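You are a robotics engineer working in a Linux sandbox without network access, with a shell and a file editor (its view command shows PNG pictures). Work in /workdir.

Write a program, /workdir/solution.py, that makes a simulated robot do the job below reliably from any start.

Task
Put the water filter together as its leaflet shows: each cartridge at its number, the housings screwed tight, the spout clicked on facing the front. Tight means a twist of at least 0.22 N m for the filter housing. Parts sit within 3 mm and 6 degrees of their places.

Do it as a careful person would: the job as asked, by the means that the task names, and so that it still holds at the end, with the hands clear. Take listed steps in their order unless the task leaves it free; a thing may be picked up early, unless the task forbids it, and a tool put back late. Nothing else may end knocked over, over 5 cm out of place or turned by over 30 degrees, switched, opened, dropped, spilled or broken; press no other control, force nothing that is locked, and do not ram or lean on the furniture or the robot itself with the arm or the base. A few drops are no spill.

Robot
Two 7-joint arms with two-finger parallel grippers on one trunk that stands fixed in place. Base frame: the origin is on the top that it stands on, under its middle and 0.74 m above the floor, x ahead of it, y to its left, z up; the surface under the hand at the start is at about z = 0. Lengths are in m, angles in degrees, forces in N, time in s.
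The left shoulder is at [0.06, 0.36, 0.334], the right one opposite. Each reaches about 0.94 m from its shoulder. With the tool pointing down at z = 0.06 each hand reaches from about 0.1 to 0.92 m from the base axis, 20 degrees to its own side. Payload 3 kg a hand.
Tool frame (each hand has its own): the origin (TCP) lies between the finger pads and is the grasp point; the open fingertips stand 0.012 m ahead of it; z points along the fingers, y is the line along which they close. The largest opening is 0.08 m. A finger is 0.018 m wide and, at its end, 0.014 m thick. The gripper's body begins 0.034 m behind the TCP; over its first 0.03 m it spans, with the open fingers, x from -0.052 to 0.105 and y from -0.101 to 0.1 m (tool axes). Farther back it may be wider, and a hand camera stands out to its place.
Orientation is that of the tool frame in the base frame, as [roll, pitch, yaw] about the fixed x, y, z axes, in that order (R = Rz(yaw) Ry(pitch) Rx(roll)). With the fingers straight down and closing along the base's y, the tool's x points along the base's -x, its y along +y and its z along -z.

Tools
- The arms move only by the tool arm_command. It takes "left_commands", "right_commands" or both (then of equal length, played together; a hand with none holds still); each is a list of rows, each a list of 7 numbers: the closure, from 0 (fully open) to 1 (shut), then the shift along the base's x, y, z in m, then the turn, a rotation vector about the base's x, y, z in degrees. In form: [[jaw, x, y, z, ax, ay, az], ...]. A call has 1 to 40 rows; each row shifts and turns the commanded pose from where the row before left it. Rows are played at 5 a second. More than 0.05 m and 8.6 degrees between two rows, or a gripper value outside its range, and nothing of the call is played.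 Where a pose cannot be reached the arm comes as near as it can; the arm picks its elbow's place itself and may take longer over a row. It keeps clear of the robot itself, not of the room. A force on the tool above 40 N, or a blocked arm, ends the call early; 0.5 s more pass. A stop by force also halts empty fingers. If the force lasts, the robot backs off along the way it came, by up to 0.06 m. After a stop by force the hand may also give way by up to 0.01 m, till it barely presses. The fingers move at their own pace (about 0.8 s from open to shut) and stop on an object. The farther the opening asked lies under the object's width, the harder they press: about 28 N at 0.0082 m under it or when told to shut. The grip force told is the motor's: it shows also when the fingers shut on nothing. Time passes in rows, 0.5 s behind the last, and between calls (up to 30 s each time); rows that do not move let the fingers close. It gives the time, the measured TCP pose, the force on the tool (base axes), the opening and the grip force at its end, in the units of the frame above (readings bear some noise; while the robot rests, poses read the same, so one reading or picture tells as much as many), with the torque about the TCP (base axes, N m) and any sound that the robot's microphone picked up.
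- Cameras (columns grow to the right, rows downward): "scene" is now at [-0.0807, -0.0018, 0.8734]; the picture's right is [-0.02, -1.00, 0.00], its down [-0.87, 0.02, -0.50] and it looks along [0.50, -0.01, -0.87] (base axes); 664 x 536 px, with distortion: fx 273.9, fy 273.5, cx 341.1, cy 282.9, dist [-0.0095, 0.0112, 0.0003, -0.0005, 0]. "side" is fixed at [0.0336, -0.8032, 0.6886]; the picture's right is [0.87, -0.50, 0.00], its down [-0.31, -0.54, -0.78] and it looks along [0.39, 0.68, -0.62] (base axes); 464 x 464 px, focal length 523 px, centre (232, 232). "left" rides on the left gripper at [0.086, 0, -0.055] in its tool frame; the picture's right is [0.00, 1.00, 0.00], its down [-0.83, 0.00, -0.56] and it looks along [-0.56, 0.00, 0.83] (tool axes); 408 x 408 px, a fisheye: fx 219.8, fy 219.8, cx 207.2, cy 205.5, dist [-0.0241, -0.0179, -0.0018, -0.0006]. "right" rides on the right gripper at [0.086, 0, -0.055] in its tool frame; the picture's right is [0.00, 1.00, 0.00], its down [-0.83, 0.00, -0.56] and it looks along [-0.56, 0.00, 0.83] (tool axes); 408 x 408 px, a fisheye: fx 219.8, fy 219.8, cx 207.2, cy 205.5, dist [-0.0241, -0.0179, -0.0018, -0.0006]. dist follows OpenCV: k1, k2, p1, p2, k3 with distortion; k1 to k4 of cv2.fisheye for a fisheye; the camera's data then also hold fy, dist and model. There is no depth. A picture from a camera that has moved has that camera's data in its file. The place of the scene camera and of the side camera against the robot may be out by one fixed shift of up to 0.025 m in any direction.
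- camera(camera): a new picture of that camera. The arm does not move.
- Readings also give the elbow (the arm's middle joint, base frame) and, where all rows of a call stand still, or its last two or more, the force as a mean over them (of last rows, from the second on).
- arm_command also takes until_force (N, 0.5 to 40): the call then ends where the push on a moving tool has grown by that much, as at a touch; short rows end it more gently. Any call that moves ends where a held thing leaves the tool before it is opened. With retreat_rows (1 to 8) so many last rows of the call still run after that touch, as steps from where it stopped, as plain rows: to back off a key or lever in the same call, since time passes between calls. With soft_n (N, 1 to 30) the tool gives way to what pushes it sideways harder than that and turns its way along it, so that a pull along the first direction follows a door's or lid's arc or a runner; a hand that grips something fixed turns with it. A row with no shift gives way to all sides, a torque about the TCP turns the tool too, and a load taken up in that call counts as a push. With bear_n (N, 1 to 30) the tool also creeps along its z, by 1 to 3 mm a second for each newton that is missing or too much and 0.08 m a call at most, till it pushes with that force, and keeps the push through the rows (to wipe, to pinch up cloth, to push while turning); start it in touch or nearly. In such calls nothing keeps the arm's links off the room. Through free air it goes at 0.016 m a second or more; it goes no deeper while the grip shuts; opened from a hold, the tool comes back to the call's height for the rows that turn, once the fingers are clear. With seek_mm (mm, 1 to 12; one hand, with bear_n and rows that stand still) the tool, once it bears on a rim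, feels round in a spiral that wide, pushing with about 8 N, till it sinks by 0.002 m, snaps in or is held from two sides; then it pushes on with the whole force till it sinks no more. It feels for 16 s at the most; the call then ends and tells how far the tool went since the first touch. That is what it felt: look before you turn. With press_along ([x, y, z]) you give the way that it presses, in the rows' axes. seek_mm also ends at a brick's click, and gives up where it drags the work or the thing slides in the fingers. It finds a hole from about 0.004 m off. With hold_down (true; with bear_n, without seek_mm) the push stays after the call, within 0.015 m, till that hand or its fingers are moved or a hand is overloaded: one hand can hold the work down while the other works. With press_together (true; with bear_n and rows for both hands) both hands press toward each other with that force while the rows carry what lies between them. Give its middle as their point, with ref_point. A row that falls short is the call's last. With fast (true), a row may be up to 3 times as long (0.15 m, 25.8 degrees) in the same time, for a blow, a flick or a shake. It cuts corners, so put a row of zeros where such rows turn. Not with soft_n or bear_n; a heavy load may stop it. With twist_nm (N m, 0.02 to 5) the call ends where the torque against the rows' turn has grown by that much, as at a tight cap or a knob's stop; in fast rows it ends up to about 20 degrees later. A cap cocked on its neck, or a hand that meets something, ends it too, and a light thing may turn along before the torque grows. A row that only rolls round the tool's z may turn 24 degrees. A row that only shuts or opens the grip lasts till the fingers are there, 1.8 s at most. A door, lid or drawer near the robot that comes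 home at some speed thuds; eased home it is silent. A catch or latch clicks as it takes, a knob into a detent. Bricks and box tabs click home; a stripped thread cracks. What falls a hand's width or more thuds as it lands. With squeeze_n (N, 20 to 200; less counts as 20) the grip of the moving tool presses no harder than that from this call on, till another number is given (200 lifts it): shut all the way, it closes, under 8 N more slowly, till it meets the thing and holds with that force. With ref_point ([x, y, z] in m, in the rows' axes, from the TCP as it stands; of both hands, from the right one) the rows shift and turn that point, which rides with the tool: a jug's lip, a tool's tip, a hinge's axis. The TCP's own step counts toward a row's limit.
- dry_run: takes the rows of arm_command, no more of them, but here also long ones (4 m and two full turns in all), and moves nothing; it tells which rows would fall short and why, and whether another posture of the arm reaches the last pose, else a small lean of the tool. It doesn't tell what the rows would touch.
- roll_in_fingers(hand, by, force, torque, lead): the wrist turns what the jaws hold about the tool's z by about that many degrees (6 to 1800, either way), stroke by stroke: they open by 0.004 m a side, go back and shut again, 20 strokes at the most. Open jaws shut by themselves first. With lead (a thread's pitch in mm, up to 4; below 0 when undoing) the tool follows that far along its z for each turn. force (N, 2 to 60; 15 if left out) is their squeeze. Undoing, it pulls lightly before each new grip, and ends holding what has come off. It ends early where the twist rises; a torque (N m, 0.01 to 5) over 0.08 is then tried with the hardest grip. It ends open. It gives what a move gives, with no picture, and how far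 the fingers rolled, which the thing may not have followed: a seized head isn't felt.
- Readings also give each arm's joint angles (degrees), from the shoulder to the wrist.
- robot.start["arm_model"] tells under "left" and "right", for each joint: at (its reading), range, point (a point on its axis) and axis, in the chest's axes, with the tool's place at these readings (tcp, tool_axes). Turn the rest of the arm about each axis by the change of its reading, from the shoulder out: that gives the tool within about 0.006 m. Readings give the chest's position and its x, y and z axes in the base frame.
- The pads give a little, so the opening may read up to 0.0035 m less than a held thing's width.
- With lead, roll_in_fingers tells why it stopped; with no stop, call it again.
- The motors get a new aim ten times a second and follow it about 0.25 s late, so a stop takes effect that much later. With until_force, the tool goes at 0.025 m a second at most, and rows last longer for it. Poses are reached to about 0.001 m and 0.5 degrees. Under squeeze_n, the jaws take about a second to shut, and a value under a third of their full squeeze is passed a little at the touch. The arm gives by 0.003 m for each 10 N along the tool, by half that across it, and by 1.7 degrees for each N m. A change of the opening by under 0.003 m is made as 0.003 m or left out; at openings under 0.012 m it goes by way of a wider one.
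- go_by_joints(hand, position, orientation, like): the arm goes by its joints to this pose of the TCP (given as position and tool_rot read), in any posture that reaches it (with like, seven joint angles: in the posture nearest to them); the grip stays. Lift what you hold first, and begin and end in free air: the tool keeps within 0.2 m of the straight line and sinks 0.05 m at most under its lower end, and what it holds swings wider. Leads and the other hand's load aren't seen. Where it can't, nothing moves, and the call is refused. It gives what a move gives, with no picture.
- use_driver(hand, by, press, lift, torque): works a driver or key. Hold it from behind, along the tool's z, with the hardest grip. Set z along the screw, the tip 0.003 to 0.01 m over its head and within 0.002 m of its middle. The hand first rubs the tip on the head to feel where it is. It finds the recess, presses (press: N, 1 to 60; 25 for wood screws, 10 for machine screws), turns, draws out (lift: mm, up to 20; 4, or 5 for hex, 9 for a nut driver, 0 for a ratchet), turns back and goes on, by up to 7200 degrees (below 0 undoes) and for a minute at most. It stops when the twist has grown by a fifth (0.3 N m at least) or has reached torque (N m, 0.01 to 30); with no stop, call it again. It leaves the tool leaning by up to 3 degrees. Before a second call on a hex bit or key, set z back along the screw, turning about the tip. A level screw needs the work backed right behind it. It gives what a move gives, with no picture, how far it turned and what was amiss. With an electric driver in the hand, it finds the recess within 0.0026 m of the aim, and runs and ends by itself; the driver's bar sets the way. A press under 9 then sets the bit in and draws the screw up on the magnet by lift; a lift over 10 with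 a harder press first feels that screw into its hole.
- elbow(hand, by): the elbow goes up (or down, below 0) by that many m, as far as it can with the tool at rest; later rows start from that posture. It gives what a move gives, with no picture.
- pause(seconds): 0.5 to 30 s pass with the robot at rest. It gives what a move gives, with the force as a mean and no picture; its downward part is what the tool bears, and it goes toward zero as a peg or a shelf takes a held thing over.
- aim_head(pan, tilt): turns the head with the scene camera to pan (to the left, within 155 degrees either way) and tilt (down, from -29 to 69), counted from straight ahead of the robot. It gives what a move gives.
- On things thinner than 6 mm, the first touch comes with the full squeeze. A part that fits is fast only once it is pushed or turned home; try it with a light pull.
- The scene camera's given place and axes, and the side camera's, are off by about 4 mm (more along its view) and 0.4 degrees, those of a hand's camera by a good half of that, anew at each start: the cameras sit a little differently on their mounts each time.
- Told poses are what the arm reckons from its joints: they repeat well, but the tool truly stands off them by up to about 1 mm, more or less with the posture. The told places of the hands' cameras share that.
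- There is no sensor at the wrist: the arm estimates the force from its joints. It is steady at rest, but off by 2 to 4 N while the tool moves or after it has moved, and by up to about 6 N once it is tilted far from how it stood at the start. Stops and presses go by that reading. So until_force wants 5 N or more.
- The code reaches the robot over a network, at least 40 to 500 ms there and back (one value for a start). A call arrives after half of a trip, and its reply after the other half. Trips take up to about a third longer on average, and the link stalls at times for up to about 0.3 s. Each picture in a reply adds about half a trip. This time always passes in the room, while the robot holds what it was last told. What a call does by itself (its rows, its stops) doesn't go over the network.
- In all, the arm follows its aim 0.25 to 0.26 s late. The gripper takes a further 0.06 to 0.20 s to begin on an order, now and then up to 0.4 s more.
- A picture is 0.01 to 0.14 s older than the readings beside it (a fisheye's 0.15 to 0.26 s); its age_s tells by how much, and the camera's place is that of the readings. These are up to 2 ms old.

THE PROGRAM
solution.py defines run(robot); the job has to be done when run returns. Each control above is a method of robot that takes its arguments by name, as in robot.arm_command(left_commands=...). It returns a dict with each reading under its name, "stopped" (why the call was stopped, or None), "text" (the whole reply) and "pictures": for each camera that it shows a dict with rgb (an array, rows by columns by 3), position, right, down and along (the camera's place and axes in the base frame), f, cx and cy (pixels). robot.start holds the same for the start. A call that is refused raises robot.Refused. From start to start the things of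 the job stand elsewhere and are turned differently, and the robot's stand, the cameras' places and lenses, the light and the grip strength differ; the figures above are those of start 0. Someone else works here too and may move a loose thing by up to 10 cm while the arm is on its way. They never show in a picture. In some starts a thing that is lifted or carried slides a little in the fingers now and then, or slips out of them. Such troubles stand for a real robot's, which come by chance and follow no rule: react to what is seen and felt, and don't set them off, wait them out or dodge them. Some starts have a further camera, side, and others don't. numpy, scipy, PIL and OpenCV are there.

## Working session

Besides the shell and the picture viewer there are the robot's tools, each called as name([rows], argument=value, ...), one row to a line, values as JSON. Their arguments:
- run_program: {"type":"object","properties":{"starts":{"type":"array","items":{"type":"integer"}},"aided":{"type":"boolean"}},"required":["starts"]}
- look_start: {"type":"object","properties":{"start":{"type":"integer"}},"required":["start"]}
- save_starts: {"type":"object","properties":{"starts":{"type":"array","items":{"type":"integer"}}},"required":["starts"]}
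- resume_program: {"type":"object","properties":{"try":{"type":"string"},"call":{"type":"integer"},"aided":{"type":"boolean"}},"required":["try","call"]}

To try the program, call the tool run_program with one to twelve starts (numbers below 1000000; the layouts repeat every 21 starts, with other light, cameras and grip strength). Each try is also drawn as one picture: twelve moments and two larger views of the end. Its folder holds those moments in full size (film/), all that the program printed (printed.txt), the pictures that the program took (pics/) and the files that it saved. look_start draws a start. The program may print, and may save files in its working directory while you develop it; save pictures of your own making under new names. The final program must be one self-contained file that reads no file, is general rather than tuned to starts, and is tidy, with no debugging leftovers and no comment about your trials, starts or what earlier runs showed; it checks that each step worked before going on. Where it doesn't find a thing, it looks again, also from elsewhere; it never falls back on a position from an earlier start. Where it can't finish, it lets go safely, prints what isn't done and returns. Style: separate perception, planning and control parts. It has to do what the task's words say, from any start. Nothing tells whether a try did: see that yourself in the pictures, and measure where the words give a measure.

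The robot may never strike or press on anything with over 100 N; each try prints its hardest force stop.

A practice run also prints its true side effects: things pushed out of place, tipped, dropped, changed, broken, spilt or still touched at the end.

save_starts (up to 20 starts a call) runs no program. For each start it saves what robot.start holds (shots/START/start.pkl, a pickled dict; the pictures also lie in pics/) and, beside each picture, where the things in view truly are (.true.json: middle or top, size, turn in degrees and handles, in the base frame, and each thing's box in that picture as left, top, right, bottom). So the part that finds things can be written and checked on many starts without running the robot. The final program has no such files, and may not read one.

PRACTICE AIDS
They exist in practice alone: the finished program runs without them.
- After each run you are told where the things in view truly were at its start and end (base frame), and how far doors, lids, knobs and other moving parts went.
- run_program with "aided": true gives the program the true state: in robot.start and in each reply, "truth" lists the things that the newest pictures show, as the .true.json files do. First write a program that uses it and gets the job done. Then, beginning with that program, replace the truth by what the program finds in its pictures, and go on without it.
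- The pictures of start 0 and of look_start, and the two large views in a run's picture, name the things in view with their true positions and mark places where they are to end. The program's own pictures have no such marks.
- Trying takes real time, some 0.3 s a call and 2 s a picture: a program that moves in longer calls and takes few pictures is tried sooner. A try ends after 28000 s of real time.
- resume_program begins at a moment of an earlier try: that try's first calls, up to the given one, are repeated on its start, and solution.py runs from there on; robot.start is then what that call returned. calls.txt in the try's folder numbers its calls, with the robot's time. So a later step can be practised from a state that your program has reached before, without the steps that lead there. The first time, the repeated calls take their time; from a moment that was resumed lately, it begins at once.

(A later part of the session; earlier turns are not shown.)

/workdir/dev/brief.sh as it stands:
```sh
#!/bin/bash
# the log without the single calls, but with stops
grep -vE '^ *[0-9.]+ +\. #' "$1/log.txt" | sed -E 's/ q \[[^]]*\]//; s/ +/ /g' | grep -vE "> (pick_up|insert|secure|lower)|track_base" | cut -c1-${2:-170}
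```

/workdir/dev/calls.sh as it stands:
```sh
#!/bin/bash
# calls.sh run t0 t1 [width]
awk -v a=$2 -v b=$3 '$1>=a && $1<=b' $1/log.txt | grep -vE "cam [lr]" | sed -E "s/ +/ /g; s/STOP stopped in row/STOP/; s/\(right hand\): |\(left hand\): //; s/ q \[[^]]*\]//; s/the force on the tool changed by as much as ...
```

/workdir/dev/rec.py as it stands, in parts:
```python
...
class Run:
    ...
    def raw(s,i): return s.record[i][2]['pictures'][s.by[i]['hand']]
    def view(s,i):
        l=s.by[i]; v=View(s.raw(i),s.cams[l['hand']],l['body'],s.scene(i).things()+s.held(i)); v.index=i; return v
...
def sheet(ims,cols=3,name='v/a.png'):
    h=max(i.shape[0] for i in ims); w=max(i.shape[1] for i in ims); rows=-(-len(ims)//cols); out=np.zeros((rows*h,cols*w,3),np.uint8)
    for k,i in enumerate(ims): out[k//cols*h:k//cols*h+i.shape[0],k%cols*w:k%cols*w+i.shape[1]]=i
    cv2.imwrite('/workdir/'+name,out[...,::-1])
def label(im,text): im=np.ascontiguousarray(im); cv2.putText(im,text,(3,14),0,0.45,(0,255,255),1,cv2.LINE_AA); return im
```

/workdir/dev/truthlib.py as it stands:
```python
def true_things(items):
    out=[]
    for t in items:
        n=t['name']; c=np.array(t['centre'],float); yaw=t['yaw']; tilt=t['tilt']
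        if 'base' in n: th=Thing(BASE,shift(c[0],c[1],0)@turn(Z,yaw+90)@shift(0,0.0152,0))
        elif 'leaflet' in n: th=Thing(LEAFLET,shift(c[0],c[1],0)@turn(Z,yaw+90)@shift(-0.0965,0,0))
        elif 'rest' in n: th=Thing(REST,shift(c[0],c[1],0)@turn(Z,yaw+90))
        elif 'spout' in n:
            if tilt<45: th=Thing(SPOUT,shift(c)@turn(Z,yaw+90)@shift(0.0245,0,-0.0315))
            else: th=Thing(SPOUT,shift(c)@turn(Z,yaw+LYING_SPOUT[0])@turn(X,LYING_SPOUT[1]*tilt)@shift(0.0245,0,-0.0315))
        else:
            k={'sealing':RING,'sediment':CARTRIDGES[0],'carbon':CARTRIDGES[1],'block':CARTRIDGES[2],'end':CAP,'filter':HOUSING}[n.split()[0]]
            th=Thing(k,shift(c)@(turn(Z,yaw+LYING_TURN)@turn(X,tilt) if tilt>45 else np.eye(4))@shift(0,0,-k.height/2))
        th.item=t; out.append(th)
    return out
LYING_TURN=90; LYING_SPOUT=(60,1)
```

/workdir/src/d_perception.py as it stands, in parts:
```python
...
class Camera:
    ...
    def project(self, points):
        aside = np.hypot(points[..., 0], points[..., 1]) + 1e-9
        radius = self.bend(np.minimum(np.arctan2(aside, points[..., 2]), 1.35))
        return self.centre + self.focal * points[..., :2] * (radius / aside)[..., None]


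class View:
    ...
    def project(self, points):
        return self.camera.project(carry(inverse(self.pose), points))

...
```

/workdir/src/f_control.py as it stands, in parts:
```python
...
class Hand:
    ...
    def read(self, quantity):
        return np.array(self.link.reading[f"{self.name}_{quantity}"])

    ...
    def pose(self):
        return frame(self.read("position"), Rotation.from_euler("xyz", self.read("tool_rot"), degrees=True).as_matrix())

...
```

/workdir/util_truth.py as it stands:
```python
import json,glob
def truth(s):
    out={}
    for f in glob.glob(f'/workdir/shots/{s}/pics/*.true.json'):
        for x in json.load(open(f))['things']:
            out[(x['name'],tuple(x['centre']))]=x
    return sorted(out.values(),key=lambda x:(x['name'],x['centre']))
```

```bash
cd /workdir && cat src/b_things.py
```

```text
# ======================================================================================
# Models of the things
# ======================================================================================

# Weights of red, green and blue under which a surface is brighter than what lies around it.
TONES = {"red": (1, -1, 0), "orange": (1, 0, -1), "wood": (1, 0, -1), "green": (-0.5, 1, -0.5), "blue": (-1, 0, 1),
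         "white": (0.33, 0.33, 0.33), "black": (-0.33, -0.33, -0.33), "steel": (0, 0, 0)}
OUTLINE = np.dtype([("point", float, 3), ("tangent", float, 3), ("radius", float), ("side", float),
                    ("tone", float, 3), ("silhouette", bool)])


def outline(points, tangents, colour, radius=0.0, sides=(1, -1), silhouette=True):
    """Samples of a curve, thickened by a radius, whose borders show as edges in a picture."""
    samples = np.zeros((len(sides), len(points)), OUTLINE)
    samples["point"], samples["tangent"], samples["radius"] = points, unit(np.asarray(tangents, float)), radius
    samples["side"], samples["tone"], samples["silhouette"] = np.array(sides)[:, None], TONES[colour], silhouette
    return samples.ravel()


def rim(radius, z, colour, rounding=0.0, at=(0.0, 0.0), count=32, **options):
    spokes = ring_of(count)
    return outline(spokes * (radius - rounding) + (*at, z), np.cross(Z, spokes), colour, rounding, **options)


def flanks(radius, bottom, top, colour, at=(0.0, 0.0)):
    count = max(2, round((top - bottom) / 0.005))
    return outline(np.linspace((*at, bottom), (*at, top), count), Z, colour, radius)


def border(corners, colour, spacing=0.005, closed=True, inset=0.003):
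    """The straight edges of a flat patch whose corners run anticlockwise as seen by the camera."""
    corners, edges = np.array(corners, float), []
    for start, end in zip(corners, np.roll(corners, -1, 0) if closed else corners[1:]):
        along, count = unit(end - start), max(2, round(np.linalg.norm(end - start) / spacing))
        points = np.linspace(start + inset * along, end - inset * along, count)
        edges.append(outline(points, along, colour, sides=(1,), silhouette=False))
    return np.concatenate(edges)


def rectangle(x, y, z, depth, width):
    return [(x + a * depth / 2, y + b * width / 2, z) for a, b in ((-1, -1), (1, -1), (1, 1), (-1, 1))]


def filling(radius, bottom, top, levels, at=(0.0, 0.0)):
    """Points inside an upright cylinder."""
    spokes = np.vstack([ring_of(6), np.zeros(3)]) * radius
    return np.vstack([spokes + (*at, z) for z in np.linspace(bottom, top, levels)])


def grid(xs, ys, z):
    return np.array([(x, y, z) for x in xs for y in ys])


class Kind:
    """What things of one sort have in common. The frame's origin is the middle of the foot, z points up."""

    def __init__(self, name, radius, height, solids, edges, colours, bounds=None, symmetric=True):
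        self.name, self.radius, self.height, self.symmetric = name, radius, height, symmetric
        self.solids, self.edges, self.colours = solids, np.concatenate(edges), colours
        self.bounds = Block(*(bounds or ((-radius, -radius, 0), (radius, radius, height))))
        self.middle = np.array([0, 0, height / 2])
        self.weight = sum(max(weight, 0) for _, _, weight in colours)
        self.skin = np.vstack([solid.skin() for solid in solids])
        self.lying = shift(0, 0, radius) @ turn(Y, 90) @ shift(-self.middle)
        self.inverted = shift(0, 0, height) @ turn(X, 180)


class Thing:
    def __init__(self, kind, pose):
        self.kind, self.pose = kind, pose

    @property
    def middle(self):
        return carry(self.pose, self.kind.middle)

    @property
    def lean(self):
        return angle_between(self.pose[:3, 2], Z)

    @property
    def floor(self):
        return carry(self.pose, self.kind.skin)[:, 2].min()

    def distance(self, points):
        local = carry(inverse(self.pose), points)
        distance = self.kind.bounds.distance(local)
        near = distance < 0.06
        if near.any():
            distance[near] = nearest_surface(self.kind.solids, local[near])
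        return distance

    def rests_on(self, other):
        return other.distance(self.middle[None] * (1, 1, 0) + self.floor * Z)[0] < 0.008 < self.floor


DECK = 0.038
NECK_RADIUS, NECK_TOP, PEG_TOP = 0.0203, 0.054, 0.060
NECKS = [(0.0, 0.09), (0.0, 0.0), (0.0, -0.09)]
NIPPLE, NIPPLE_TOP = (0.0, -0.155), 0.052
BODY_MIDDLE = -0.022
LABEL_X = -0.0408
RING_RADIUS, RING_WALL = 0.0235, 0.0025
REST_TOP = 0.018
LEAFLET_AXES = turn(Y, 27)[:3, :3]
SPOUT_TUBE = np.array([(-0.011, 0, 0.051), (-0.03, 0, 0.055), (-0.043, 0, 0.058), (-0.054, 0, 0.055),
                       (-0.058, 0, 0.049), (-0.06, 0, 0.04)])


def base_kind():
    """Its origin lies under the middle neck; the labels face -x."""
    raised = [Drum(NECK_RADIUS, DECK, NECK_TOP, at, bore=0.0175) for at in NECKS]
    raised += [Drum(0.005, DECK, PEG_TOP, at) for at in NECKS] + [Drum(0.005, DECK, NIPPLE_TOP, NIPPLE)]
    low, high = (-0.055, BODY_MIDDLE - 0.16, 0), (0.055, BODY_MIDDLE + 0.16, DECK)
    inlet = Block((-0.008, high[1], 0.01), (0.008, high[1] + 0.014, 0.028))
    edges = [border(rectangle(0, BODY_MIDDLE, DECK - 0.003, 0.1096, 0.3196), "white", 0.012, inset=0.01),
             border(rectangle(LABEL_X, NECKS[1][1], DECK, 0.0162, 0.0366), "green", 0.003),
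             border(rectangle(LABEL_X, NECKS[2][1], DECK, 0.0162, 0.0366), "black", 0.003)]
    edges += [rim(0.0175, NECK_TOP, "black", at=at, sides=(1,), silhouette=False) for at in NECKS]
    colours = [("white", grid((0.045,), np.linspace(-0.17, 0.13, 11), DECK), 1),
               ("white", grid((-0.04, 0), (-0.172, -0.13, -0.045, 0.045, 0.128), DECK), 1),
               ("green", grid((LABEL_X,), NECKS[1][1] + np.array([-0.012, 0.012]), DECK), 0.5),
               ("white", grid((LABEL_X,), NECKS[2][1] + np.array([-0.013, 0.013]), DECK), -0.5),
               ("white", grid((-0.085, 0.085), np.linspace(-0.17, 0.13, 7), 0.02), -0.5)]
    return Kind("base", 0.19, PEG_TOP, [Block(low, high), inlet] + raised, edges, colours,
                bounds=(low, (0.055, high[1] + 0.014, PEG_TOP)), symmetric=False)


def leaflet_kind():
    """Its origin is the middle of its lower edge; the printed face looks along -x."""
    def on_face(across, up):
        return grid((0,), across, 0) + up * LEAFLET_AXES[:, 2]

    solids = [Block((0, -0.21, 0), (0.012, 0.21, 0.297), LEAFLET_AXES), Block((0.12, -0.21, 0), (0.195, 0.21, 0.25))]
    corners = np.vstack([on_face((0.21,), 0.12), on_face((0.21, -0.21), 0), on_face((-0.21,), 0.12)])
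    across = np.linspace(-0.195, 0.195, 9)
    colours = [("white", np.vstack([on_face(across, up) for up in (0.01, 0.04, 0.08)]), 1),
               ("white", grid((-0.02,), across, 0), -0.6), ("white", grid((0.0, 0.02), (-0.235, 0.235), 0), -0.4)]
    return Kind("leaflet", 0.22, 0.265, solids, [border(corners, "white", 0.015, closed=False, inset=0.01)], colours,
                bounds=((0, -0.21, 0), (0.195, 0.21, 0.265)), symmetric=False)


def rest_kind():
    solids = [Block((-0.105, -0.011, 0), (0.105, 0.011, REST_TOP))]
    solids += [Block((x - 0.008, -0.035, 0), (x + 0.008, 0.035, 0.008)) for x in (-0.095, 0.095)]
    colours = [("wood", grid(np.linspace(-0.1, 0.1, 17), (-0.005, 0.005), REST_TOP), 1),
               ("wood", grid((-0.095, 0.095), (-0.028, 0.028), 0.006), 0.3)]
    return Kind("rest", 0.11, REST_TOP, solids, [border(rectangle(0, 0, REST_TOP, 0.21, 0.022), "wood", 0.01)], colours,
                bounds=((-0.105, -0.035, 0), (0.105, 0.035, REST_TOP)), symmetric=False)


def ring_kind():
    outer = RING_RADIUS + RING_WALL
    return Kind("ring", outer, 2 * RING_WALL, [Drum(outer, 0, 2 * RING_WALL, bore=RING_RADIUS - RING_WALL)],
                [rim(outer, RING_WALL, "red", RING_WALL, silhouette=False)],
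                [("red", ring_of(24) * RING_RADIUS + RING_WALL * Z, 1)])


def cartridge_kind(number, colour):
    radius, height = 0.0168, 0.095
    side = "steel" if colour == "white" else colour
    edges = [flanks(radius, 0.004, height - 0.004, side), rim(radius, 0, side), rim(radius, height, colour),
             rim(0.0065, height, "black", count=14, sides=(1,), silhouette=False)]
    around = np.vstack([ring_of(8) * 0.036 + z * Z for z in (0.01, height - 0.01)])
    colours = [(colour, filling(0.012, 0.006, height - 0.006, 6), 1), (colour, around, -0.8)]
    if colour == "white":
        colours.append((colour, ring_of(8) * 0.012 + height * Z, 1))
    return Kind(f"cartridge {number}", radius, height, [Drum(radius, 0, height)], edges, colours)


def cap_kind():
    radius, height = 0.0197, 0.014
    edges = [flanks(radius, 0.003, height - 0.003, "orange"), rim(radius, 0, "orange"), rim(radius, height, "orange")]
    return Kind("cap", radius, height, [Drum(radius, 0, height)], edges, [("orange", filling(0.016, 0.003, 0.011, 2), 1)])


def housing_kind():
    radius, band, height = 0.026, 0.025, 0.104
    solids = [Drum(radius, 0, 0.012), Drum(0.0235, 0, height), Drum(band, 0.076, 0.1)]
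    edges = [rim(radius, 0, "blue"), flanks(radius, 0.002, 0.01, "blue"), flanks(band, 0.079, 0.097, "blue"),
             rim(band, 0.076, "blue", sides=(1,), silhouette=False), rim(band, 0.1, "blue"), rim(0.022, height, "blue")]
    colours = [("blue", filling(0.02, 0.08, 0.098, 3), 1), ("blue", ring_of(10) * 0.0235 + 0.006 * Z, 0.5),
               ("glass", filling(0.016, 0.025, 0.06, 3), 0.5)]
    return Kind("housing", radius, height, solids, edges, colours)


def spout_kind():
    """Its tube points along -x."""
    solids = [Drum(0.0147, 0, 0.015), Drum(0.0108, 0, 0.063)]
    solids += [Rod(start, end, 0.00375) for start, end in zip(SPOUT_TUBE, SPOUT_TUBE[1:])]
    tube = np.vstack([np.linspace(start, end, 3, endpoint=False) for start, end in zip(SPOUT_TUBE, SPOUT_TUBE[1:])])
    edges = [rim(0.0147, 0, "steel", count=14), flanks(0.0147, 0.002, 0.012, "steel"), flanks(0.0108, 0.03, 0.058, "steel"),
             outline(tube, np.gradient(tube, axis=0), "steel", 0.00375)]
    edges += [rim(radius, z, "steel", count=18, sides=(1,), silhouette=False) for radius, z in ((0.0145, 0.0147), (0.0082, 0.0628))]
    colours = [("steel", np.vstack([filling(0.011, 0.004, 0.012, 2), filling(0.007, 0.025, 0.058, 3)]), 1),
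               ("steel", tube[2:], 1), ("steel", grid((0.035, -0.085), (-0.02, 0.02), 0.01), -0.5)]
    return Kind("spout", 0.015, 0.063, solids, edges, colours,
                bounds=((-0.064, -0.015, 0), (0.015, 0.015, 0.063)), symmetric=False)


BASE, LEAFLET, REST, RING, CAP, HOUSING, SPOUT = (
    base_kind(), leaflet_kind(), rest_kind(), ring_kind(), cap_kind(), housing_kind(), spout_kind())
LYING_SPOUTS = [shift(0, 0, 0.0128) @ turn(X, side * 94) @ shift(-SPOUT.middle) for side in (1, -1)]
CARTRIDGES = [cartridge_kind(number + 1, colour) for number, colour in enumerate(("white", "green", "black"))]


class Seat:
    """Where a part belongs, in the base's frame, and from how far above it the part begins to engage."""

    def __init__(self, name, kind, at, floor, entry):
        self.name, self.kind, self.pose, self.entry = name, kind, shift(*at, floor), entry - floor


CARTRIDGE_TOP, CAP_TOP, THREAD_LENGTH, THREAD_PITCH = 0.133, 0.139, 0.009, 0.003
SEATS = ([Seat(f"ring {n}", RING, at, DECK, PEG_TOP) for n, at in enumerate(NECKS, 1)]
         + [Seat(kind.name, kind, at, DECK, PEG_TOP) for kind, at in zip(CARTRIDGES, NECKS)]
         + [Seat(f"cap {n}", CAP, at, CAP_TOP - CAP.height, CARTRIDGE_TOP) for n, at in enumerate(NECKS, 1)]
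         + [Seat(f"housing {n}", HOUSING, at, DECK + RING.height, CAP_TOP) for n, at in enumerate(NECKS, 1)]
         + [Seat("spout", SPOUT, NIPPLE, DECK, NIPPLE_TOP)])
```

```bash
cd /workdir && dev/brief.sh runs/041_start1 170 | awk '$1<215 || $1 !~ /^[0-9.]+$/' | head -130
```

```text
 2.7 > complete ring 1
 2.7 > survey 
 19.3 = calibrate [0.3 0.5 3.3 0.7 2. 1.8] (0.3s)
 37.1 = calibrate [ 1.2 1.5 2.1 -1. -1.5 0.9] (0.3s)
 37.1 = find_parts 
 base at [319.8 106.9 30. ] lean 0.0 yaw 0.1 | err [-0.2 -0.1 0. ] true tilt 0 yaw 0.0
 leaflet at [542.9 224.8 132.5] lean 0.0 yaw 3.1 | err [-95.1 -5.2 -0.5] true tilt 0 yaw 3.0
 rest at [376.7 333.5 9. ] lean 0.0 yaw -0.1 | err [-0.3 -0.5 0. ] true tilt 0 yaw 0.0
 housing at [562.6 -51.2 52. ] lean 0.0 | err [ 0.6 -0.2 0. ] true tilt 0
 housing at [ 191.7 -110.2 26. ] lean 90.0 | err [ 0.7 -0.2 -0. ] true tilt 90
 housing at [ 315. -121.8 52. ] lean 0.0 | err [0. 0.2 0. ] true tilt 0
 cap at [ 532.2 -187.1 7. ] lean 0.0 | err [ 0.2 -1.1 0. ] true tilt 0
 cap at [ 205. -322.4 7. ] lean 0.0 | err [ 0. -0.4 -0. ] true tilt 0
 cap at [ 390.9 -191.8 7. ] lean 0.0 | err [-1.1 -0.8 0. ] true tilt 0
 ring at [377.1 333.5 20.5] lean 0.0 | err [ 0.1 -0.5 -0.5] true tilt 0
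 ring at [449.3 333.3 20.5] lean 0.0 | err [ 0.3 0.3 -0.5] true tilt 0
 ring at [305.2 333.9 20.5] lean 0.0 | err [ 0.2 -0.1 -0.5] true tilt 0
 cartridge 2 at [220.7 409.2 47.5] lean 0.0 | err [-0.3 0.2 -0.5] true tilt 0
 cartridge 3 at [328.1 419.4 47.5] lean 0.0 | err [ 0.1 0.4 -0.5] true tilt 0
 cartridge 1 at [481.7 475.6 47.5] lean 0.0 | err [-0.3 -0.4 -0.5] true tilt 0
 spout at [451.6 35.2 12.8] lean 94.0 yaw 128.5 | err [-0.4 -0.8 2.8] true tilt 95 yaw 7.0 (46.5s)
 37.1 = next_pick <left [437.6 312.9 30.5] tilt 0 yaw -30 cost 365> (5.3s)
 74.0 = track ring at [449.1 332.8 20.5] lean 0.0 | err [ 0.1 -0.2 -0.5] true tilt 0 (0.2s)
 77.1 = track ring at [449.5 333. 20.5] lean 0.0 | err [ 0.5 -0. -0.5] true tilt 0 (0.2s)
 87.1 = check_load in tool [ 0.1 23.5 10.3] [2.1 0.9] ring at [449.3 333.2 170.8] lean 2.4 | err [ 0.3 0.2 -0.2] true tilt 0 (0.1s)
 87.1 = next_place <left [332. 191.8 76.4] tilt 2 yaw 30 cost 241> True (0.1s)
 90.0 = check_load in tool [-0.1 23.5 9.9] [ 1.2 -0.1] ring at [319.9 211.7 173.1] lean 1.5 | err [-0.1 0.7 0.1] true tilt 2 (0.1s)
 92.8 ring 1: the left hand was stopped: stopped in row 8 (left hand): the held thing left the tool; the commanded pose is now the measured one
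 92.8 > recover 
 94.0 > survey 
 109.0 = find_parts 
 base at [319.9 106.5 30. ] lean 0.0 yaw -0.1 | err [-0.1 -0.5 0. ] true tilt 0 yaw 0.0
 leaflet at [543.3 224.3 132.5] lean 0.0 yaw 3.0 | err [-94.7 -5.7 -0.5] true tilt 0 yaw 3.0
 rest at [377.9 333. 9. ] lean 0.0 yaw -0.1 | err [0.9 0. 0. ] true tilt 0 yaw 0.0
 housing at [ 313.6 -121.6 52. ] lean 0.0 | err [-1.4 0.4 -0. ] true tilt 0
 housing at [ 191.4 -110.3 26. ] lean 90.0 | err [ 0.4 -0.3 -0. ] true tilt 90
 housing at [562. -51.3 52. ] lean 0.0 | err [ 0. -0.3 0. ] true tilt 0
 cap at [ 390.5 -190.6 7. ] lean 0.0 | err [-1.5 0.4 -0. ] true tilt 0
 cap at [ 529.5 -186.2 7. ] lean 0.0 | err [-2.5 -0.2 -0. ] true tilt 0
 cap at [ 204.4 -321.6 7. ] lean 0.0 | err [-0.6 0.4 -0. ] true tilt 0
 ring at [306.1 333.2 20.5] lean 0.0 | err [ 1.1 -0.8 -0.5] true tilt 0
 ring at [378.1 332.6 20.5] lean 0.0 | err [ 1.1 -0.4 -0.5] true tilt 0
 ring at [319.1 214.7 40.5] lean 0.0 | err [ 1.1 -2.3 -11.5] true tilt 27
 cartridge 2 at [222.1 409.2 47.5] lean 0.0 | err [ 1.1 0.2 -0.5] true tilt 0
 cartridge 3 at [328.8 418.9 47.5] lean 0.0 | err [ 0.8 -0.1 -0.5] true tilt 0
 cartridge 1 at [482. 475.4 47.5] lean 0.0 | err [ 0. -0.6 -0.5] true tilt 0
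 spout at [450.9 34.1 12.8] lean 94.0 yaw 126.5 | err [-1.1 -1.9 2.8] true tilt 95 yaw 7.0 (17.9s)
 109.0 ring 1: no ring is within reach
 109.0 > recover 
 109.0 > survey 
 151.8 = find_parts 
 base at [319.1 106.2 30. ] lean 0.0 yaw -0.0
 leaflet at [541.3 222.9 132.5] lean 0.0 yaw 3.1 | err [-96.7 -7.1 -0.5] true tilt 0 yaw 3.0
 rest at [378.6 331.5 9. ] lean 0.0 yaw -0.2 | err [ 1.6 -1.5 -0. ] true tilt 0 yaw 0.0
 housing at [561.4 -52.7 52. ] lean 0.0 | err [-0.6 -1.7 0. ] true tilt 0
 housing at [ 190.9 -109.8 26. ] lean 90.0 | err [-0.1 0.2 0. ] true tilt 90
 housing at [ 313.6 -121.5 52. ] lean 0.0 | err [-1.4 0.5 0. ] true tilt 0
 cap at [ 530.8 -186.7 7. ] lean 0.0 | err [-1.2 -0.7 -0. ] true tilt 0
 cap at [ 203.6 -322.2 7. ] lean 0.0 | err [-1.4 -0.2 0. ] true tilt 0
 cap at [ 390.7 -190.4 7. ] lean 0.0 | err [-1.3 0.6 -0. ] true tilt 0
 ring at [377. 331.9 20.5] lean 0.0 | err [ 0. -1.1 -0.5] true tilt 0
 ring at [305.2 332.3 20.5] lean 0.0 | err [ 0.2 -1.7 -0.5] true tilt 0
 cartridge 2 at [220. 408.5 47.5] lean 0.0 | err [-1. -0.5 -0.5] true tilt 0
 cartridge 3 at [327.3 418.8 47.5] lean 0.0 | err [-0.7 -0.2 -0.5] true tilt 0
 cartridge 1 at [480.9 474.2 47.5] lean 0.0 | err [-1.1 -1.8 -0.5] true tilt 0
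 spout at [450.7 35.6 12.8] lean 94.0 yaw 128.5 | err [-1.3 -0.4 2.8] true tilt 95 yaw 7.0 (17.8s)
 151.8 = next_pick <left [400.5 331.9 30.5] tilt 0 yaw -90 cost 394> (3.5s)
 180.0 = track ring at [377.1 333.4 20.5] lean 0.0 | err [ 0.1 0.4 -0.5] true tilt 0 (0.1s)
 183.0 = track ring at [378. 333.4 20.5] lean 0.0 | err [ 1. 0.4 -0.5] true tilt 0 (0.1s)
 194.1 = check_load in tool [ 0.8 -23.5 10.1] [ 1.4 -0.7] ring at [378.4 334.6 170.9] lean 1.4 | err [ 0.4 0.6 -0.1] true tilt 0 (0.1s)
 194.1 = next_place <left [341.6 204.3 76.3] tilt 2 yaw -105 cost 255> True (0.1s)
 196.7 = check_load in tool [ 1.1 -23.5 9.9] [ 2.2 -0.2] ring at [318.5 211.1 172.9] lean 0.8 | err [-0.5 1.1 -0.1] true tilt 1 (0.1s)
 199.5 = check_load in tool [ 0.9 -23.5 9.8] [ 1.5 -0.1] ring at [321.1 212.5 82.6] lean 0.8 | err [0.1 0.5 0.6] true tilt 2 (0.1s)
 211.9 = inspect off [ 0.1 -0.4 7.4] ring at [320.1 212.9 47.9] lean 22.8 | err [ 1.1 -6.1 -4.1] true tilt 27 (0.2s)
 211.9 > smooth ring 1
 base at [320.2 107.5 30. ] lean 0.0 yaw 0.1 | err [ 0.2 0.5 -0. ] true tilt 0 yaw 0.0
 leaflet at [542.8 225.5 132.5] lean 0.0 yaw 3.0 | err [-95.2 -4.5 -0.5] true tilt 0 yaw 3.0
 rest at [380.9 333.2 9. ] lean 0.0 yaw 0.0 | err [ 0.9 -0.8 0. ] true tilt 0 yaw 0.0
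 housing at [ 192.2 -109.3 26. ] lean 90.0 | err [ 1.2 0.7 -0. ] true tilt 90
 housing at [562.5 -50.3 52. ] lean 0.0 | err [0.5 0.7 0. ] true tilt 0
 housing at [ 315.1 -120.7 52. ] lean 0.0 | err [0.1 1.3 0. ] true tilt 0
 cap at [ 392.2 -188.2 7. ] lean 0.0 | err [0.2 2.8 0. ] true tilt 0
 cap at [ 531.3 -184.5 7. ] lean 0.0 | err [-0.7 1.5 -0. ] true tilt 0
 cap at [ 205.2 -322. 7. ] lean 0.0 | err [ 0.2 0. -0. ] true tilt 0
 ring at [308.7 334.7 20.5] lean 0.0 | err [ 0.7 0.7 -0.5] true tilt 0
 cartridge 2 at [221.3 409.2 47.5] lean 0.0 | err [ 0.3 0.2 -0.5] true tilt 0
 cartridge 3 at [328.1 420. 47.5] lean 0.0 | err [ 0.1 1. -0.5] true tilt 0
 cartridge 1 at [481.7 475.5 47.5] lean 0.0 | err [-0.3 -0.5 -0.5] true tilt 0
 spout at [451.2 36.7 12.8] lean 94.0 yaw 128.9 | err [-0.8 0.7 2.8] true tilt 95 yaw 7.0 (13.8s)
 base at [319.4 107.1 30. ] lean 0.0 yaw -0.2 | err [-0.6 0.1 -0. ] true tilt 0 yaw 0.0
 leaflet at [541.6 224.7 132.5] lean 0.0 yaw 2.8 | err [-96.4 -5.3 -0.5] true tilt 0 yaw 3.0
 rest at [380.7 331.9 9. ] lean 0.0 yaw 0.1 | err [ 0.7 -2.1 -0. ] true tilt 0 yaw 0.0
 housing at [ 190.4 -110.6 26. ] lean 90.0 | err [-0.6 -0.6 0. ] true tilt 90
 housing at [561.3 -51.8 52. ] lean 0.0 | err [-0.7 -0.8 0. ] true tilt 0
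 housing at [ 313.4 -121.4 52. ] lean 0.0 | err [-1.6 0.6 0. ] true tilt 0
 cap at [ 529.9 -186.3 7. ] lean 0.0 | err [-2.1 -0.3 -0. ] true tilt 0
 cap at [ 389.9 -191.2 7. ] lean 0.0 | err [-2.1 -0.2 0. ] true tilt 0
 cap at [ 201.8 -323.1 7. ] lean 0.0 | err [-3.2 -1.1 0. ] true tilt 0
 ring at [307.7 332.5 20.5] lean 0.0 | err [-0.3 -1.5 -0.5] true tilt 0
 cartridge 2 at [219.7 408.9 47.5] lean 0.0 | err [-1.3 -0.1 -0.5] true tilt 0
 cartridge 3 at [327.2 419.3 47.5] lean 0.0 | err [-0.8 0.3 -0.5] true tilt 0
 cartridge 1 at [481.2 475.6 47.5] lean 0.0 | err [-0.8 -0.4 -0.5] true tilt 0
 spout at [449.7 35. 12.8] lean 94.0 yaw 128.1 | err [-2.3 -1. 2.8] true tilt 95 yaw 7.0 (14.2s)
 base at [320.1 107.4 30. ] lean 0.0 yaw -0.3 | err [-0.9 0.4 -0. ] true tilt 0 yaw 0.0
 leaflet at [543.1 225.6 132.5] lean 0.0 yaw 3.0 | err [-94.9 -4.4 -0.5] true tilt 0 yaw 3.0
 rest at [379.9 333. 9. ] lean 0.0 yaw -0.1 | err [-0.1 -1. 0. ] true tilt 0 yaw 0.0
 housing at [561.3 -50.8 52. ] lean 0.0 | err [-0.7 0.2 0. ] true tilt 0
 housing at [ 313.5 -120.9 52. ] lean 0.0 | err [-1.5 1.1 0. ] true tilt 0
 housing at [ 191.5 -109.6 26. ] lean 90.0 | err [ 0.5 0.4 -0. ] true tilt 90
 cap at [ 390.9 -189.9 7. ] lean 0.0 | err [-1.1 1.1 -0. ] true tilt 0
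 cap at [ 530.7 -186. 7. ] lean 0.0 | err [-1.3 0. -0. ] true tilt 0
 cap at [ 203.5 -322.5 7. ] lean 0.0 | err [-1.5 -0.5 -0. ] true tilt 0
 ring at [307.8 333.6 20.5] lean 0.0 | err [-0.2 -0.4 -0.5] true tilt 0
 cartridge 2 at [221.3 410. 47.5] lean 0.0 | err [ 0.3 1. -0.5] true tilt 0
 cartridge 3 at [328.3 420.2 47.5] lean 0.0 | err [ 0.3 1.2 -0.5] true tilt 0
 cartridge 1 at [481.8 475.8 47.5] lean 0.0 | err [-0.2 -0.2 -0.5] true tilt 0
 spout at [449.7 36.7 12.8] lean 94.0 yaw 127.1 | err [-2.3 0.7 2.8] true tilt 95 yaw 7.0 (15.7s)
```

```bash
cd /workdir && cat dev/rec.py && ls runs/041_start1 | head -20
```

```text
exec(open('/workdir/dev/offline.py').read())
KINDS={k.name:k for k in [BASE,LEAFLET,REST,RING,CAP,HOUSING,SPOUT]+CARTRIDGES}
NAMES={'ring':'sealing','cartridge 1':'sediment','cartridge 2':'carbon','cartridge 3':'block','cap':'end cap','housing':'housing','spout':'spout','base':'base','rest':'rest','leaflet':'leaflet'}
def centre(t):
    if t.kind is SPOUT: return carry(t.pose,np.array([-0.0245,0,0.0315]))
    if t.kind is BASE: return carry(t.pose,np.array([0,-0.0152,0.03]))
    if t.kind is LEAFLET: return carry(t.pose,np.array([0.0965,0,0.133]))
    return t.middle
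class Run:
        s.path=path; s.record,s.looks=pickle.load(open(path+'/record.pkl','rb'))
        s.cams={h:Camera(s.record[0][2]['pictures'][h]) for h in HANDS}
        for l in s.looks: s.cams[l['hand']].error=l['error']
        s.by={l['index']:l for l in s.looks}
    def un(s,ts): return [Thing(KINDS[n],p.copy()) for n,p in ts]
    def scene(s,i):
        l=s.by[i]; sc=Scene(); b=s.un(l['base']); sc.base=b[0] if b else None
        sc.fixtures=s.un(l['fixtures']); sc.loose=s.un(l['loose']); sc.filled=[SEATS[k] for k in l['filled']]; return sc
    def held(s,i): return s.un(s.by[i]['held'])
    def raw(s,i): return s.record[i][2]['pictures'][s.by[i]['hand']]
    def view(s,i):
        l=s.by[i]; v=View(s.raw(i),s.cams[l['hand']],l['body'],s.scene(i).things()+s.held(i)); v.index=i; return v
    def truth(s,i): return s.record[i][2].get('truth') or []
    def tagged(s,word,survey=None): return [l['index'] for l in s.looks if l['stack'] and word in l['stack'][-1] and survey in (None,l['survey'])]
    def err(s,t,idx):
        c=[x for i in np.atleast_1d(idx) for x in s.truth(i) if NAMES[t.kind.name] in x['name']]
        if not c: return np.full(3,np.nan),None
        x=min(c,key=lambda x:length(np.array(x['centre'])-centre(t))); return (centre(t)-x['centre'])*1e3,x
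def sheet(ims,cols=3,name='v/a.png'):
    h=max(i.shape[0] for i in ims); w=max(i.shape[1] for i in ims); rows=-(-len(ims)//cols); out=np.zeros((rows*h,cols*w,3),np.uint8)
    for k,i in enumerate(ims): out[k//cols*h:k//cols*h+i.shape[0],k%cols*w:k%cols*w+i.shape[1]]=i
    cv2.imwrite('/workdir/'+name,out[...,::-1])
def label(im,text): im=np.ascontiguousarray(im); cv2.putText(im,text,(3,14),0,0.45,(0,255,255),1,cv2.LINE_AA); return im
calls.txt
film
film.png
log.txt
pics
printed.txt
record.pkl
solution.py
```

```bash
cd /workdir && cat dev/offline.py | head -50; dev/calls.sh runs/041_start1 74 94 200; dev/calls.sh runs/041_start13 70 86 200
```

```text
import pickle,sys,time,glob,os
sys.path.insert(0,'/workdir'); sys.path.insert(0,'/workdir/dev')
from util_truth import truth
for f in sorted(glob.glob('/workdir/src/[a-z]_*.py')): exec(compile(open(f).read(),f,'exec'))
exec(open('/workdir/dev/truthlib.py').read())
np.set_printoptions(precision=3,suppress=True,linewidth=170)
def all_balls(start,reading,hand):
    out=[]
    for h in HANDS:
        arm=Arm(h,start); m,r=arm.placed_balls(reading[h+'_joint angles'],np.zeros((0,4)))
        out.append(np.c_[m[0],r])
        T=frame(reading[h+'_position'],Rotation.from_euler('xyz',reading[h+'_tool_rot'],degrees=True).as_matrix())
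        b=np.vstack([HAND_BALLS,finger_balls(reading[h+'_finger_gap'])]); out.append(np.c_[carry(T,b[:,:3]),b[:,3]])
        out.append(STAND_BALLS+(*arm.shoulder[:2],0,0))
    return np.vstack(out+[POST_BALLS])
def load_run(path):
    D=pickle.load(open(path+'/shots.pkl','rb')); things=true_things(D['truth']); cams={}
    for s in D['shots']:
        cam=cams.setdefault(s['hand'],Camera(s['picture']))
        s['view']=View(s['picture'],cam,all_balls(D['start'],s['reading'],s['hand']),[t for t in things if t.kind in (BASE,LEAFLET)] if s['tag']!='survey' else [])
    return D['shots'],things,cams
def draw(view,things,others=(),scale=3,box=None,raw=None):
    im=(np.clip(view.rgb*100,0,255)).astype(np.uint8) if raw is None else raw.copy(); im[~view.open]//=2
    im=cv2.resize(im,None,fx=scale,fy=scale,interpolation=cv2.INTER_CUBIC)
    for t in things:
        p=visible_edges(t,view,[o for o in others if o is not t and o.kind is not t.kind or length(o.middle-t.middle)>0.02])[0]
        if len(p):
            for q in (view.project(p)+0.5)*scale-0.5: cv2.circle(im,(int(round(q[0]*4)),int(round(q[1]*4))),4,(255,255,0),-1,cv2.LINE_AA,2)
    if box is not None:
        c=(view.project(box[0])*scale).astype(int); h=box[1]*scale; im=np.pad(im,((h,h),(h,h),(0,0))); c=np.clip(c,0,408*scale); im=im[c[1]:c[1]+2*h,c[0]:c[0]+2*h]
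    return np.ascontiguousarray(im)
import vis
def residuals(thing,views,others,reach=2.5):
    """per edge-sample residual in mm (outward positive) using groups"""
    out=[]
    for v in views:
        points,tangents,outward,tones=visible_edges(thing,v,others)
        if not len(points): continue
        pixels=v.project(points); sl=np.stack([v.project(points+1e-5*a)-pixels for a in np.eye(3)],-1)/1e-5
        n=unit(np.einsum("npx,nx->np",sl,tangents))[:,::-1]*(1,-1); pulls=np.einsum("np,npx->nx",n,sl); sg=np.sign(np.sum(pulls*outward,1,keepdims=True)); n=n*sg; pulls=pulls*sg
        o,c=edge_offsets(v,pixels,n,tones,reach)
        out.append(np.c_[o/np.sum(pulls*outward,1)*1e3,c,o])
    return np.vstack(out) if out else np.zeros((0,3))
def with_edges(kind,edges):
    k=copy.copy(kind); k.edges=edges; return k
 74.0 . #27 go_ l -> [437.8 312.3 181.] [179.8 -0.1 150.] F [1. -0.1 3.2] Mz -0.04 gap 13.5 0.1 
 74.0 = track ring at [449.1 332.8 20.5] lean 0.0 | err [0.1 -0.2 -0.5] tt 0 (0.2s)
 77.1 . #30 arm l 10 x [-0.4 0.1 -110.5 -0.2 0] -> [438.1 312.4 70.4] [-179.7 0.1 150.1] F [0.2 0.9 3.6] Mz 0.05 gap 13.5 0.0 
 77.1 = track ring at [449.5 333. 20.5] lean 0.0 | err [0.5 -0. -0.5] tt 0 (0.2s)
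 79.5 . #32 arm l 7 x [-0.4 0.2 -32.9 0.3 -0.1 -0.1] {until_force: 9} -> [437.7 312.5 37.4] [179.9 0.1 150.] F [0.6 0.6 2.7] Mz 0.01 gap 13.5 0.0 
 82.3 . #33 arm l 13 x [0. 0. -12. 0] {until_force: 5} -> [437.5 312.7 30.3] [179.9 0.1 150.1] F [-0.2 -0.1 3.3] Mz 0.12 gap 13.5 0.0 STOP 11 force
 83.1 . #34 arm l 1 x [0.2 -0.1 0.6 -0. 0.1 -0.1] {until_force: 12} -> [437.5 312.7 30.4] [179.9 0.1 150.1] F [0.3 -0.1 3.] Mz 0.13 gap 13.5 0.1 
 84.5 . #35 arm l 1 x [0] {squeeze_n: 20} -> [437.5 312.7 30.4] [179.9 0.1 150.1] F [0. -0.1 2.7] Mz 0.11 gap 5.1 22.5 
 87.1 . #36 arm l 10 x [-0. -0. 150] -> [437.6 312.8 181.] [179.9 0.1 150.1] F [1.3 -0.3 1.7] Mz 0.12 gap 5.1 21.8 
 87.1 = check_load in tool [0.1 23.5 10.3] [2.1 0.9] ring at [449.3 333.2 170.8] lean 2.4 | err [0.3 0.2 -0.2] tt 0 (0.1s)
 87.1 = next_place <left [332. 191.8 76.4] tilt 2 yaw 30 cost 241> True (0.1s)
 87.1 > insert ring 1 <left [332. 191.8 76.4] tilt 2 yaw 30 cost 241>
 90.0 . #38 go_ l -> [332. 191.4 182.5] [179. -2.2 -149.9] F [0.2 0.1 1.5] Mz -0.02 gap 5.1 22.1 
 90.0 = check_load in tool [-0.1 23.5 9.9] [1.2 -0.1] ring at [319.9 211.7 173.1] lean 1.5 | err [-0.1 0.7 0.1] tt 2 (0.1s)
 90.0 = track_base base at [320.2 107.3 30.] lean 0.0 yaw -0.1 | err [0.2 0.3 0.] tt 0 yaw 0.0 (0.1s)
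 92.8 . #41 arm l 8 x [0.3 0.8 -90.1 -0.5 -1.4 0.] -> [332.3 192.3 92.5] [-179.8 -1.2 -150.] F [1.2 -0.4 2.] Mz -0.04 gap 0.0 0.0 STOP 8 the held thing left the tool
 92.8 ring 1: the left hand was stopped: stopped in row 8 the held thing left the tool
 92.8 > recover 
 94.0 . #42 arm l 3 x [1.1 0.9 70] -> [332.4 192.8 162.3] [-179.8 -1.2 -150.] F [1. 0.2 2.8] Mz -0.11 gap 0.0 0.1 
 94.0 > survey 
 71.1 . #25 go_ r -> [459.9 -420.7 360.4] [-179.9 -21.8 180.] F [2.1 0.2 0.7] Mz -0.01 gap 80.0 0.0 
 73.2 . #26 go_ l -> [408.3 233.4 180.7] [180. -0.1 135.] F [1.5 1. 2.9] Mz -0.01 gap 14.2 0.1 
 73.2 = track ring at [422.6 251.9 20.5] lean 0.0 | err [-1.4 0.9 -0.5] tt 0 (0.2s)
 76.3 . #29 arm l 10 x [-2.3 1.9 -110.2 -0.1 -0.1 0.] -> [405.6 235.6 70.5] [-179.9 -0.1 135.] F [1.4 1.5 2.] Mz 0.17 gap 14.2 0.1 
 76.3 = track ring at [423.3 251.5 20.5] lean 0.0 | err [-0.7 0.5 -0.5] tt 0 (0.2s)
 78.7 . #31 arm l 7 x [1.1 -0.7 -33. -0. -0.1 -0.] {until_force: 9} -> [407. 234.8 37.4] [179.7 0.1 135.] F [0.2 0.5 2.8] Mz 0.25 gap 14.2 0.0 
 81.5 . #32 arm l 13 x [0. 0. -12. 0] {until_force: 5} -> [407.4 234.4 30.8] [179.7 0.1 135.] F [0.7 -0.3 2.9] Mz 0.24 gap 14.2 0.0 STOP 11 force
 82.3 . #33 arm l 1 x [-0.5 0.4 0.6 -0.1 0.2 -0.] {until_force: 12} -> [407.2 235.5 30.9] [179.7 0.1 135.1] F [0.5 -0.4 1.1] Mz 0.19 gap 14.2 0.0 
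 83.1 . #34 arm l 1 x [-0.4 -0.5 0.6 -0.1 0.2 -0.1] {until_force: 12} -> [406.5 234.4 31.8] [-179.6 0.2 135.] F [1.6 0.6 0.7] Mz 0.15 gap 14.2 0.1 
 84.2 . #35 arm l 1 x [0] {squeeze_n: 20} -> [406.5 234.4 31.8] [-179.6 0.2 135.1] F [1.5 0.5 0.8] Mz 0.14 gap 4.8 31.1 
 85.4 . #36 arm l 10 x [-0. -0. 150] -> [406. 234.7 77.4] [-179.7 0.4 135.1] F [0.8 0.9 0.3] Mz -0.09 gap 0.0 24.2 STOP 4 the held thing left the tool
 85.4 ring 1: the left hand was stopped: stopped in row 4 the held thing left the tool
 85.4 > recover 
```

```bash
cd /workdir && cat > dev/q20.py <<'EOF'
exec(open('/workdir/dev/rec.py').read())
r=Run('runs/041_start1')
ims=[]
for l in r.looks:
    if 94<r.record[l['index']][2]['time_s']<215:
        i=l['index']; v=r.view(i); t=r.record[i][2]['time_s']
        p=v.project(np.array([[0.319,0.214,0.05]]))[0].round().astype(int)
        im=r.raw(i)['rgb']; h=30
        if t>190: h=70
        if h<=p[0]<408-h and h<=p[1]<408-h:
            ims.append(label(cv2.resize(im[p[1]-h:p[1]+h,p[0]-h:p[0]+h],(300,300),interpolation=cv2.INTER_CUBIC),'%d t=%.0f'%(i,t)))
sheet(ims,4)
EOF
OPENBLAS_NUM_THREADS=1 timeout 300 python3 dev/q20.py
```

```text
Traceback (most recent call last):
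  File "/workdir/dev/q20.py", line 5, in <module>
    if 94<r.record[l['index']][2]['time_s']<215:
          ~~~~~~~~~~~~~~~~~~~~~~~^^^^^^^^^^
KeyError: 'time_s'
```

```bash
cd /workdir && cat > dev/q20.py <<'EOF'
exec(open('/workdir/dev/rec.py').read())
r=Run('runs/041_start1')
ims=[]
for l in r.looks:
    i=l['index']
    if 42<i<110:
        v=r.view(i)
        p=v.project(np.array([[0.319,0.214,0.05]]))[0].round().astype(int)
        im=r.raw(i)['rgb']; h=30
        if v.pose[2,3]<0.25: h=70
        if h<=p[0]<408-h and h<=p[1]<408-h:
            ims.append(label(cv2.resize(im[p[1]-h:p[1]+h,p[0]-h:p[0]+h],(300,300),interpolation=cv2.INTER_CUBIC),'%d'%(i)))
sheet(ims[:12],4)
EOF
OPENBLAS_NUM_THREADS=1 timeout 300 python3 dev/q20.py
```

```text
(no output)
```

View /workdir/v/a.png

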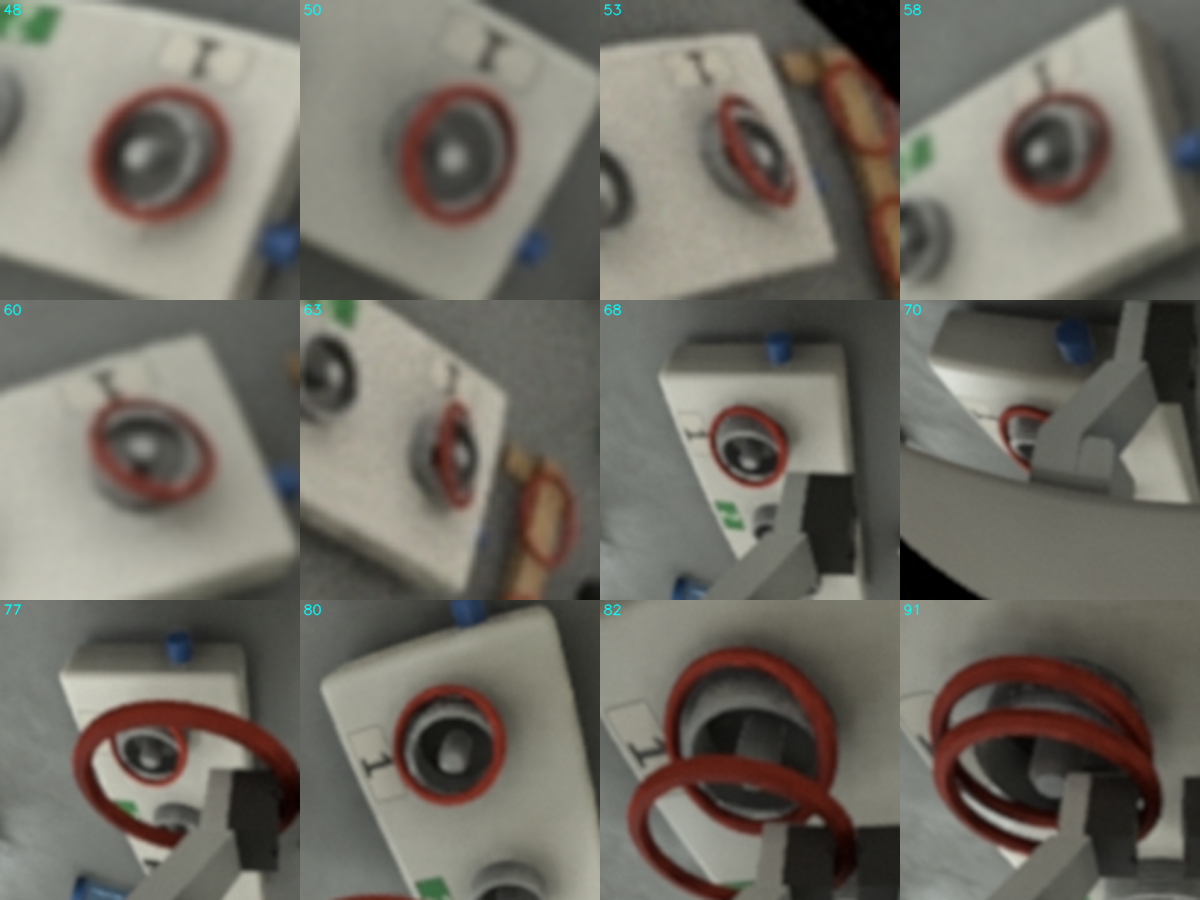

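```bash
cd /workdir && dev/brief.sh runs/041_start4 150 | awk '($1>815 && $1<895) || p {print; p=($0 ~ /find_parts/ && $1<895) || ($1 !~ /^[0-9.]+$/ && p)}' | head -50; dev/calls.sh runs/041_start4 825 843 200
```

```text
 822.2 = gauge 0.2 (0.2s)
 822.2 > complete housing 3
 822.2 = next_pick <right [ 436.2 -174.3 28.4] tilt 36 yaw 99 cost 462> (4.4s)
 830.5 = track housing at [ 437.6 -210.4 26. ] lean 90.0 | err [-1.4 -1.4 -0. ] true tilt 90 (0.2s)
 833.9 = track housing at [ 439.3 -210.5 26. ] lean 90.0 | err [ 0.3 -1.5 -0. ] true tilt 90 (0.2s)
 842.2 housing 3: the right hand was stopped: stopped in row 12 (right hand): the held thing left the tool; the commanded pose is now the measured one
 842.2 > recover 
 842.2 > survey 
 857.3 = find_parts 
 base at [316.2 -43. 30. ] lean 0.0 yaw 1.1 | err [-0.8 0. 0. ] true tilt 0 yaw 1.0
 leaflet at [522.4 83.4 132.5] lean 0.0 yaw -0.4 | err [-95.6 -1.6 -0.5] true tilt 0 yaw 0.0
 rest at [376.1 191. 9. ] lean 0.0 yaw -7.5 | err [-0.9 -2. 0. ] true tilt 0 yaw -8.0
 housing at [ 405.7 -121.5 26. ] lean 90.0 | err [-1.3 -0.5 0. ] true tilt 90
 spout at [461.3 -2.9 31.5] lean 0.0 yaw -81.6 | err [-0.7 -0.9 0.5] true tilt 0 yaw -82.0 (7.6s)
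 857.3 housing 3: no housing is within reach
 857.3 > recover 
 857.3 > survey 
 892.0 = find_parts 
 base at [315.9 -43.5 30. ] lean 0.0 yaw 1.3 | err [-1.1 -0.5 0. ] true tilt 0 yaw 1.0
 leaflet at [520.6 84.2 132.5] lean 0.0 yaw -0.4 | err [-97.4 -0.8 -0.5] true tilt 0 yaw 0.0
 rest at [376.6 189.9 9. ] lean 0.0 yaw -7.8 | err [-0.4 -3.1 -0. ] true tilt 0 yaw -8.0
 housing at [ 405.4 -121.6 26. ] lean 90.0 | err [-1.6 -0.6 0. ] true tilt 90
 spout at [461.4 -3. 31.5] lean 0.0 yaw -81.6 | err [-0.6 -1. 0.5] true tilt 0 yaw -82.0 (10.0s)
 892.0 housing 3: no housing is within reach
 892.0 > recover 
 892.0 > survey 
 828.7 . #528 go_ l -> [459.9 420.2 360.] [-179.8 -21.8 -180.] F [0. -0.4 -0.5] Mz -0.11 gap 0.0 33.5 
 830.5 . #529 go_ r -> [455.5 -66.7 178.9] [169.3 -34.7 -81.3] F [-1.8 -1.2 -3.4] Mz -0.11 gap 70.0 0.0 
 830.5 = track housing at [437.6 -210.4 26.] lean 90.0 | err [-1.4 -1.4 -0.] tt 90 (0.2s)
 833.9 . #532 arm r 12 x [-14.7 -79.4 -110.5 0.2 0.2 0.6] -> [440.6 -146.1 67.8] [168.7 -34.2 -80.6] F [-3.2 0.5 -2.5] Mz -0.23 gap 70.0 0.0 
 833.9 = track housing at [439.3 -210.5 26.] lean 90.0 | err [0.3 -1.5 -0.] tt 90 (0.2s)
 836.8 . #534 arm r 10 x [-2.8 -28.7 -39.4 -0.3 -0.3 0.2] {until_force: 9} -> [437.9 -175.9 29.] [169.2 -34.8 -80.9] F [-2.5 0.4 -3.2] Mz 0.06 gap 70.0 0.1 
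 837.5 . #535 arm r 1 x [-0.1 0.9 -0.5 0.2 0.1 0.2] {until_force: 12} -> [438. -174.1 28.2] [169.3 -34.3 -80.4] F [-2. 0. -3.6] Mz -0.05 gap 70.0 0.1 
 839.2 . #536 arm r 1 x [0] {squeeze_n: 40} -> [438. -174. 28.2] [169.2 -34.7 -80.4] F [-2.2 0. -3.1] Mz -0.05 gap 51.0 43.2 
 842.2 . #537 arm r 12 x [19.4 107.2 150] -> [457.3 -67.7 178.3] [168.7 -34.5 -80.1] F [-3.5 0.5 -1.5] Mz -0.24 gap 14.0 0.1 STOP 12 the held thing left the tool
 842.2 housing 3: the right hand was stopped: stopped in row 12 the held thing left the tool
 842.2 > recover 
 842.2 > survey 
```

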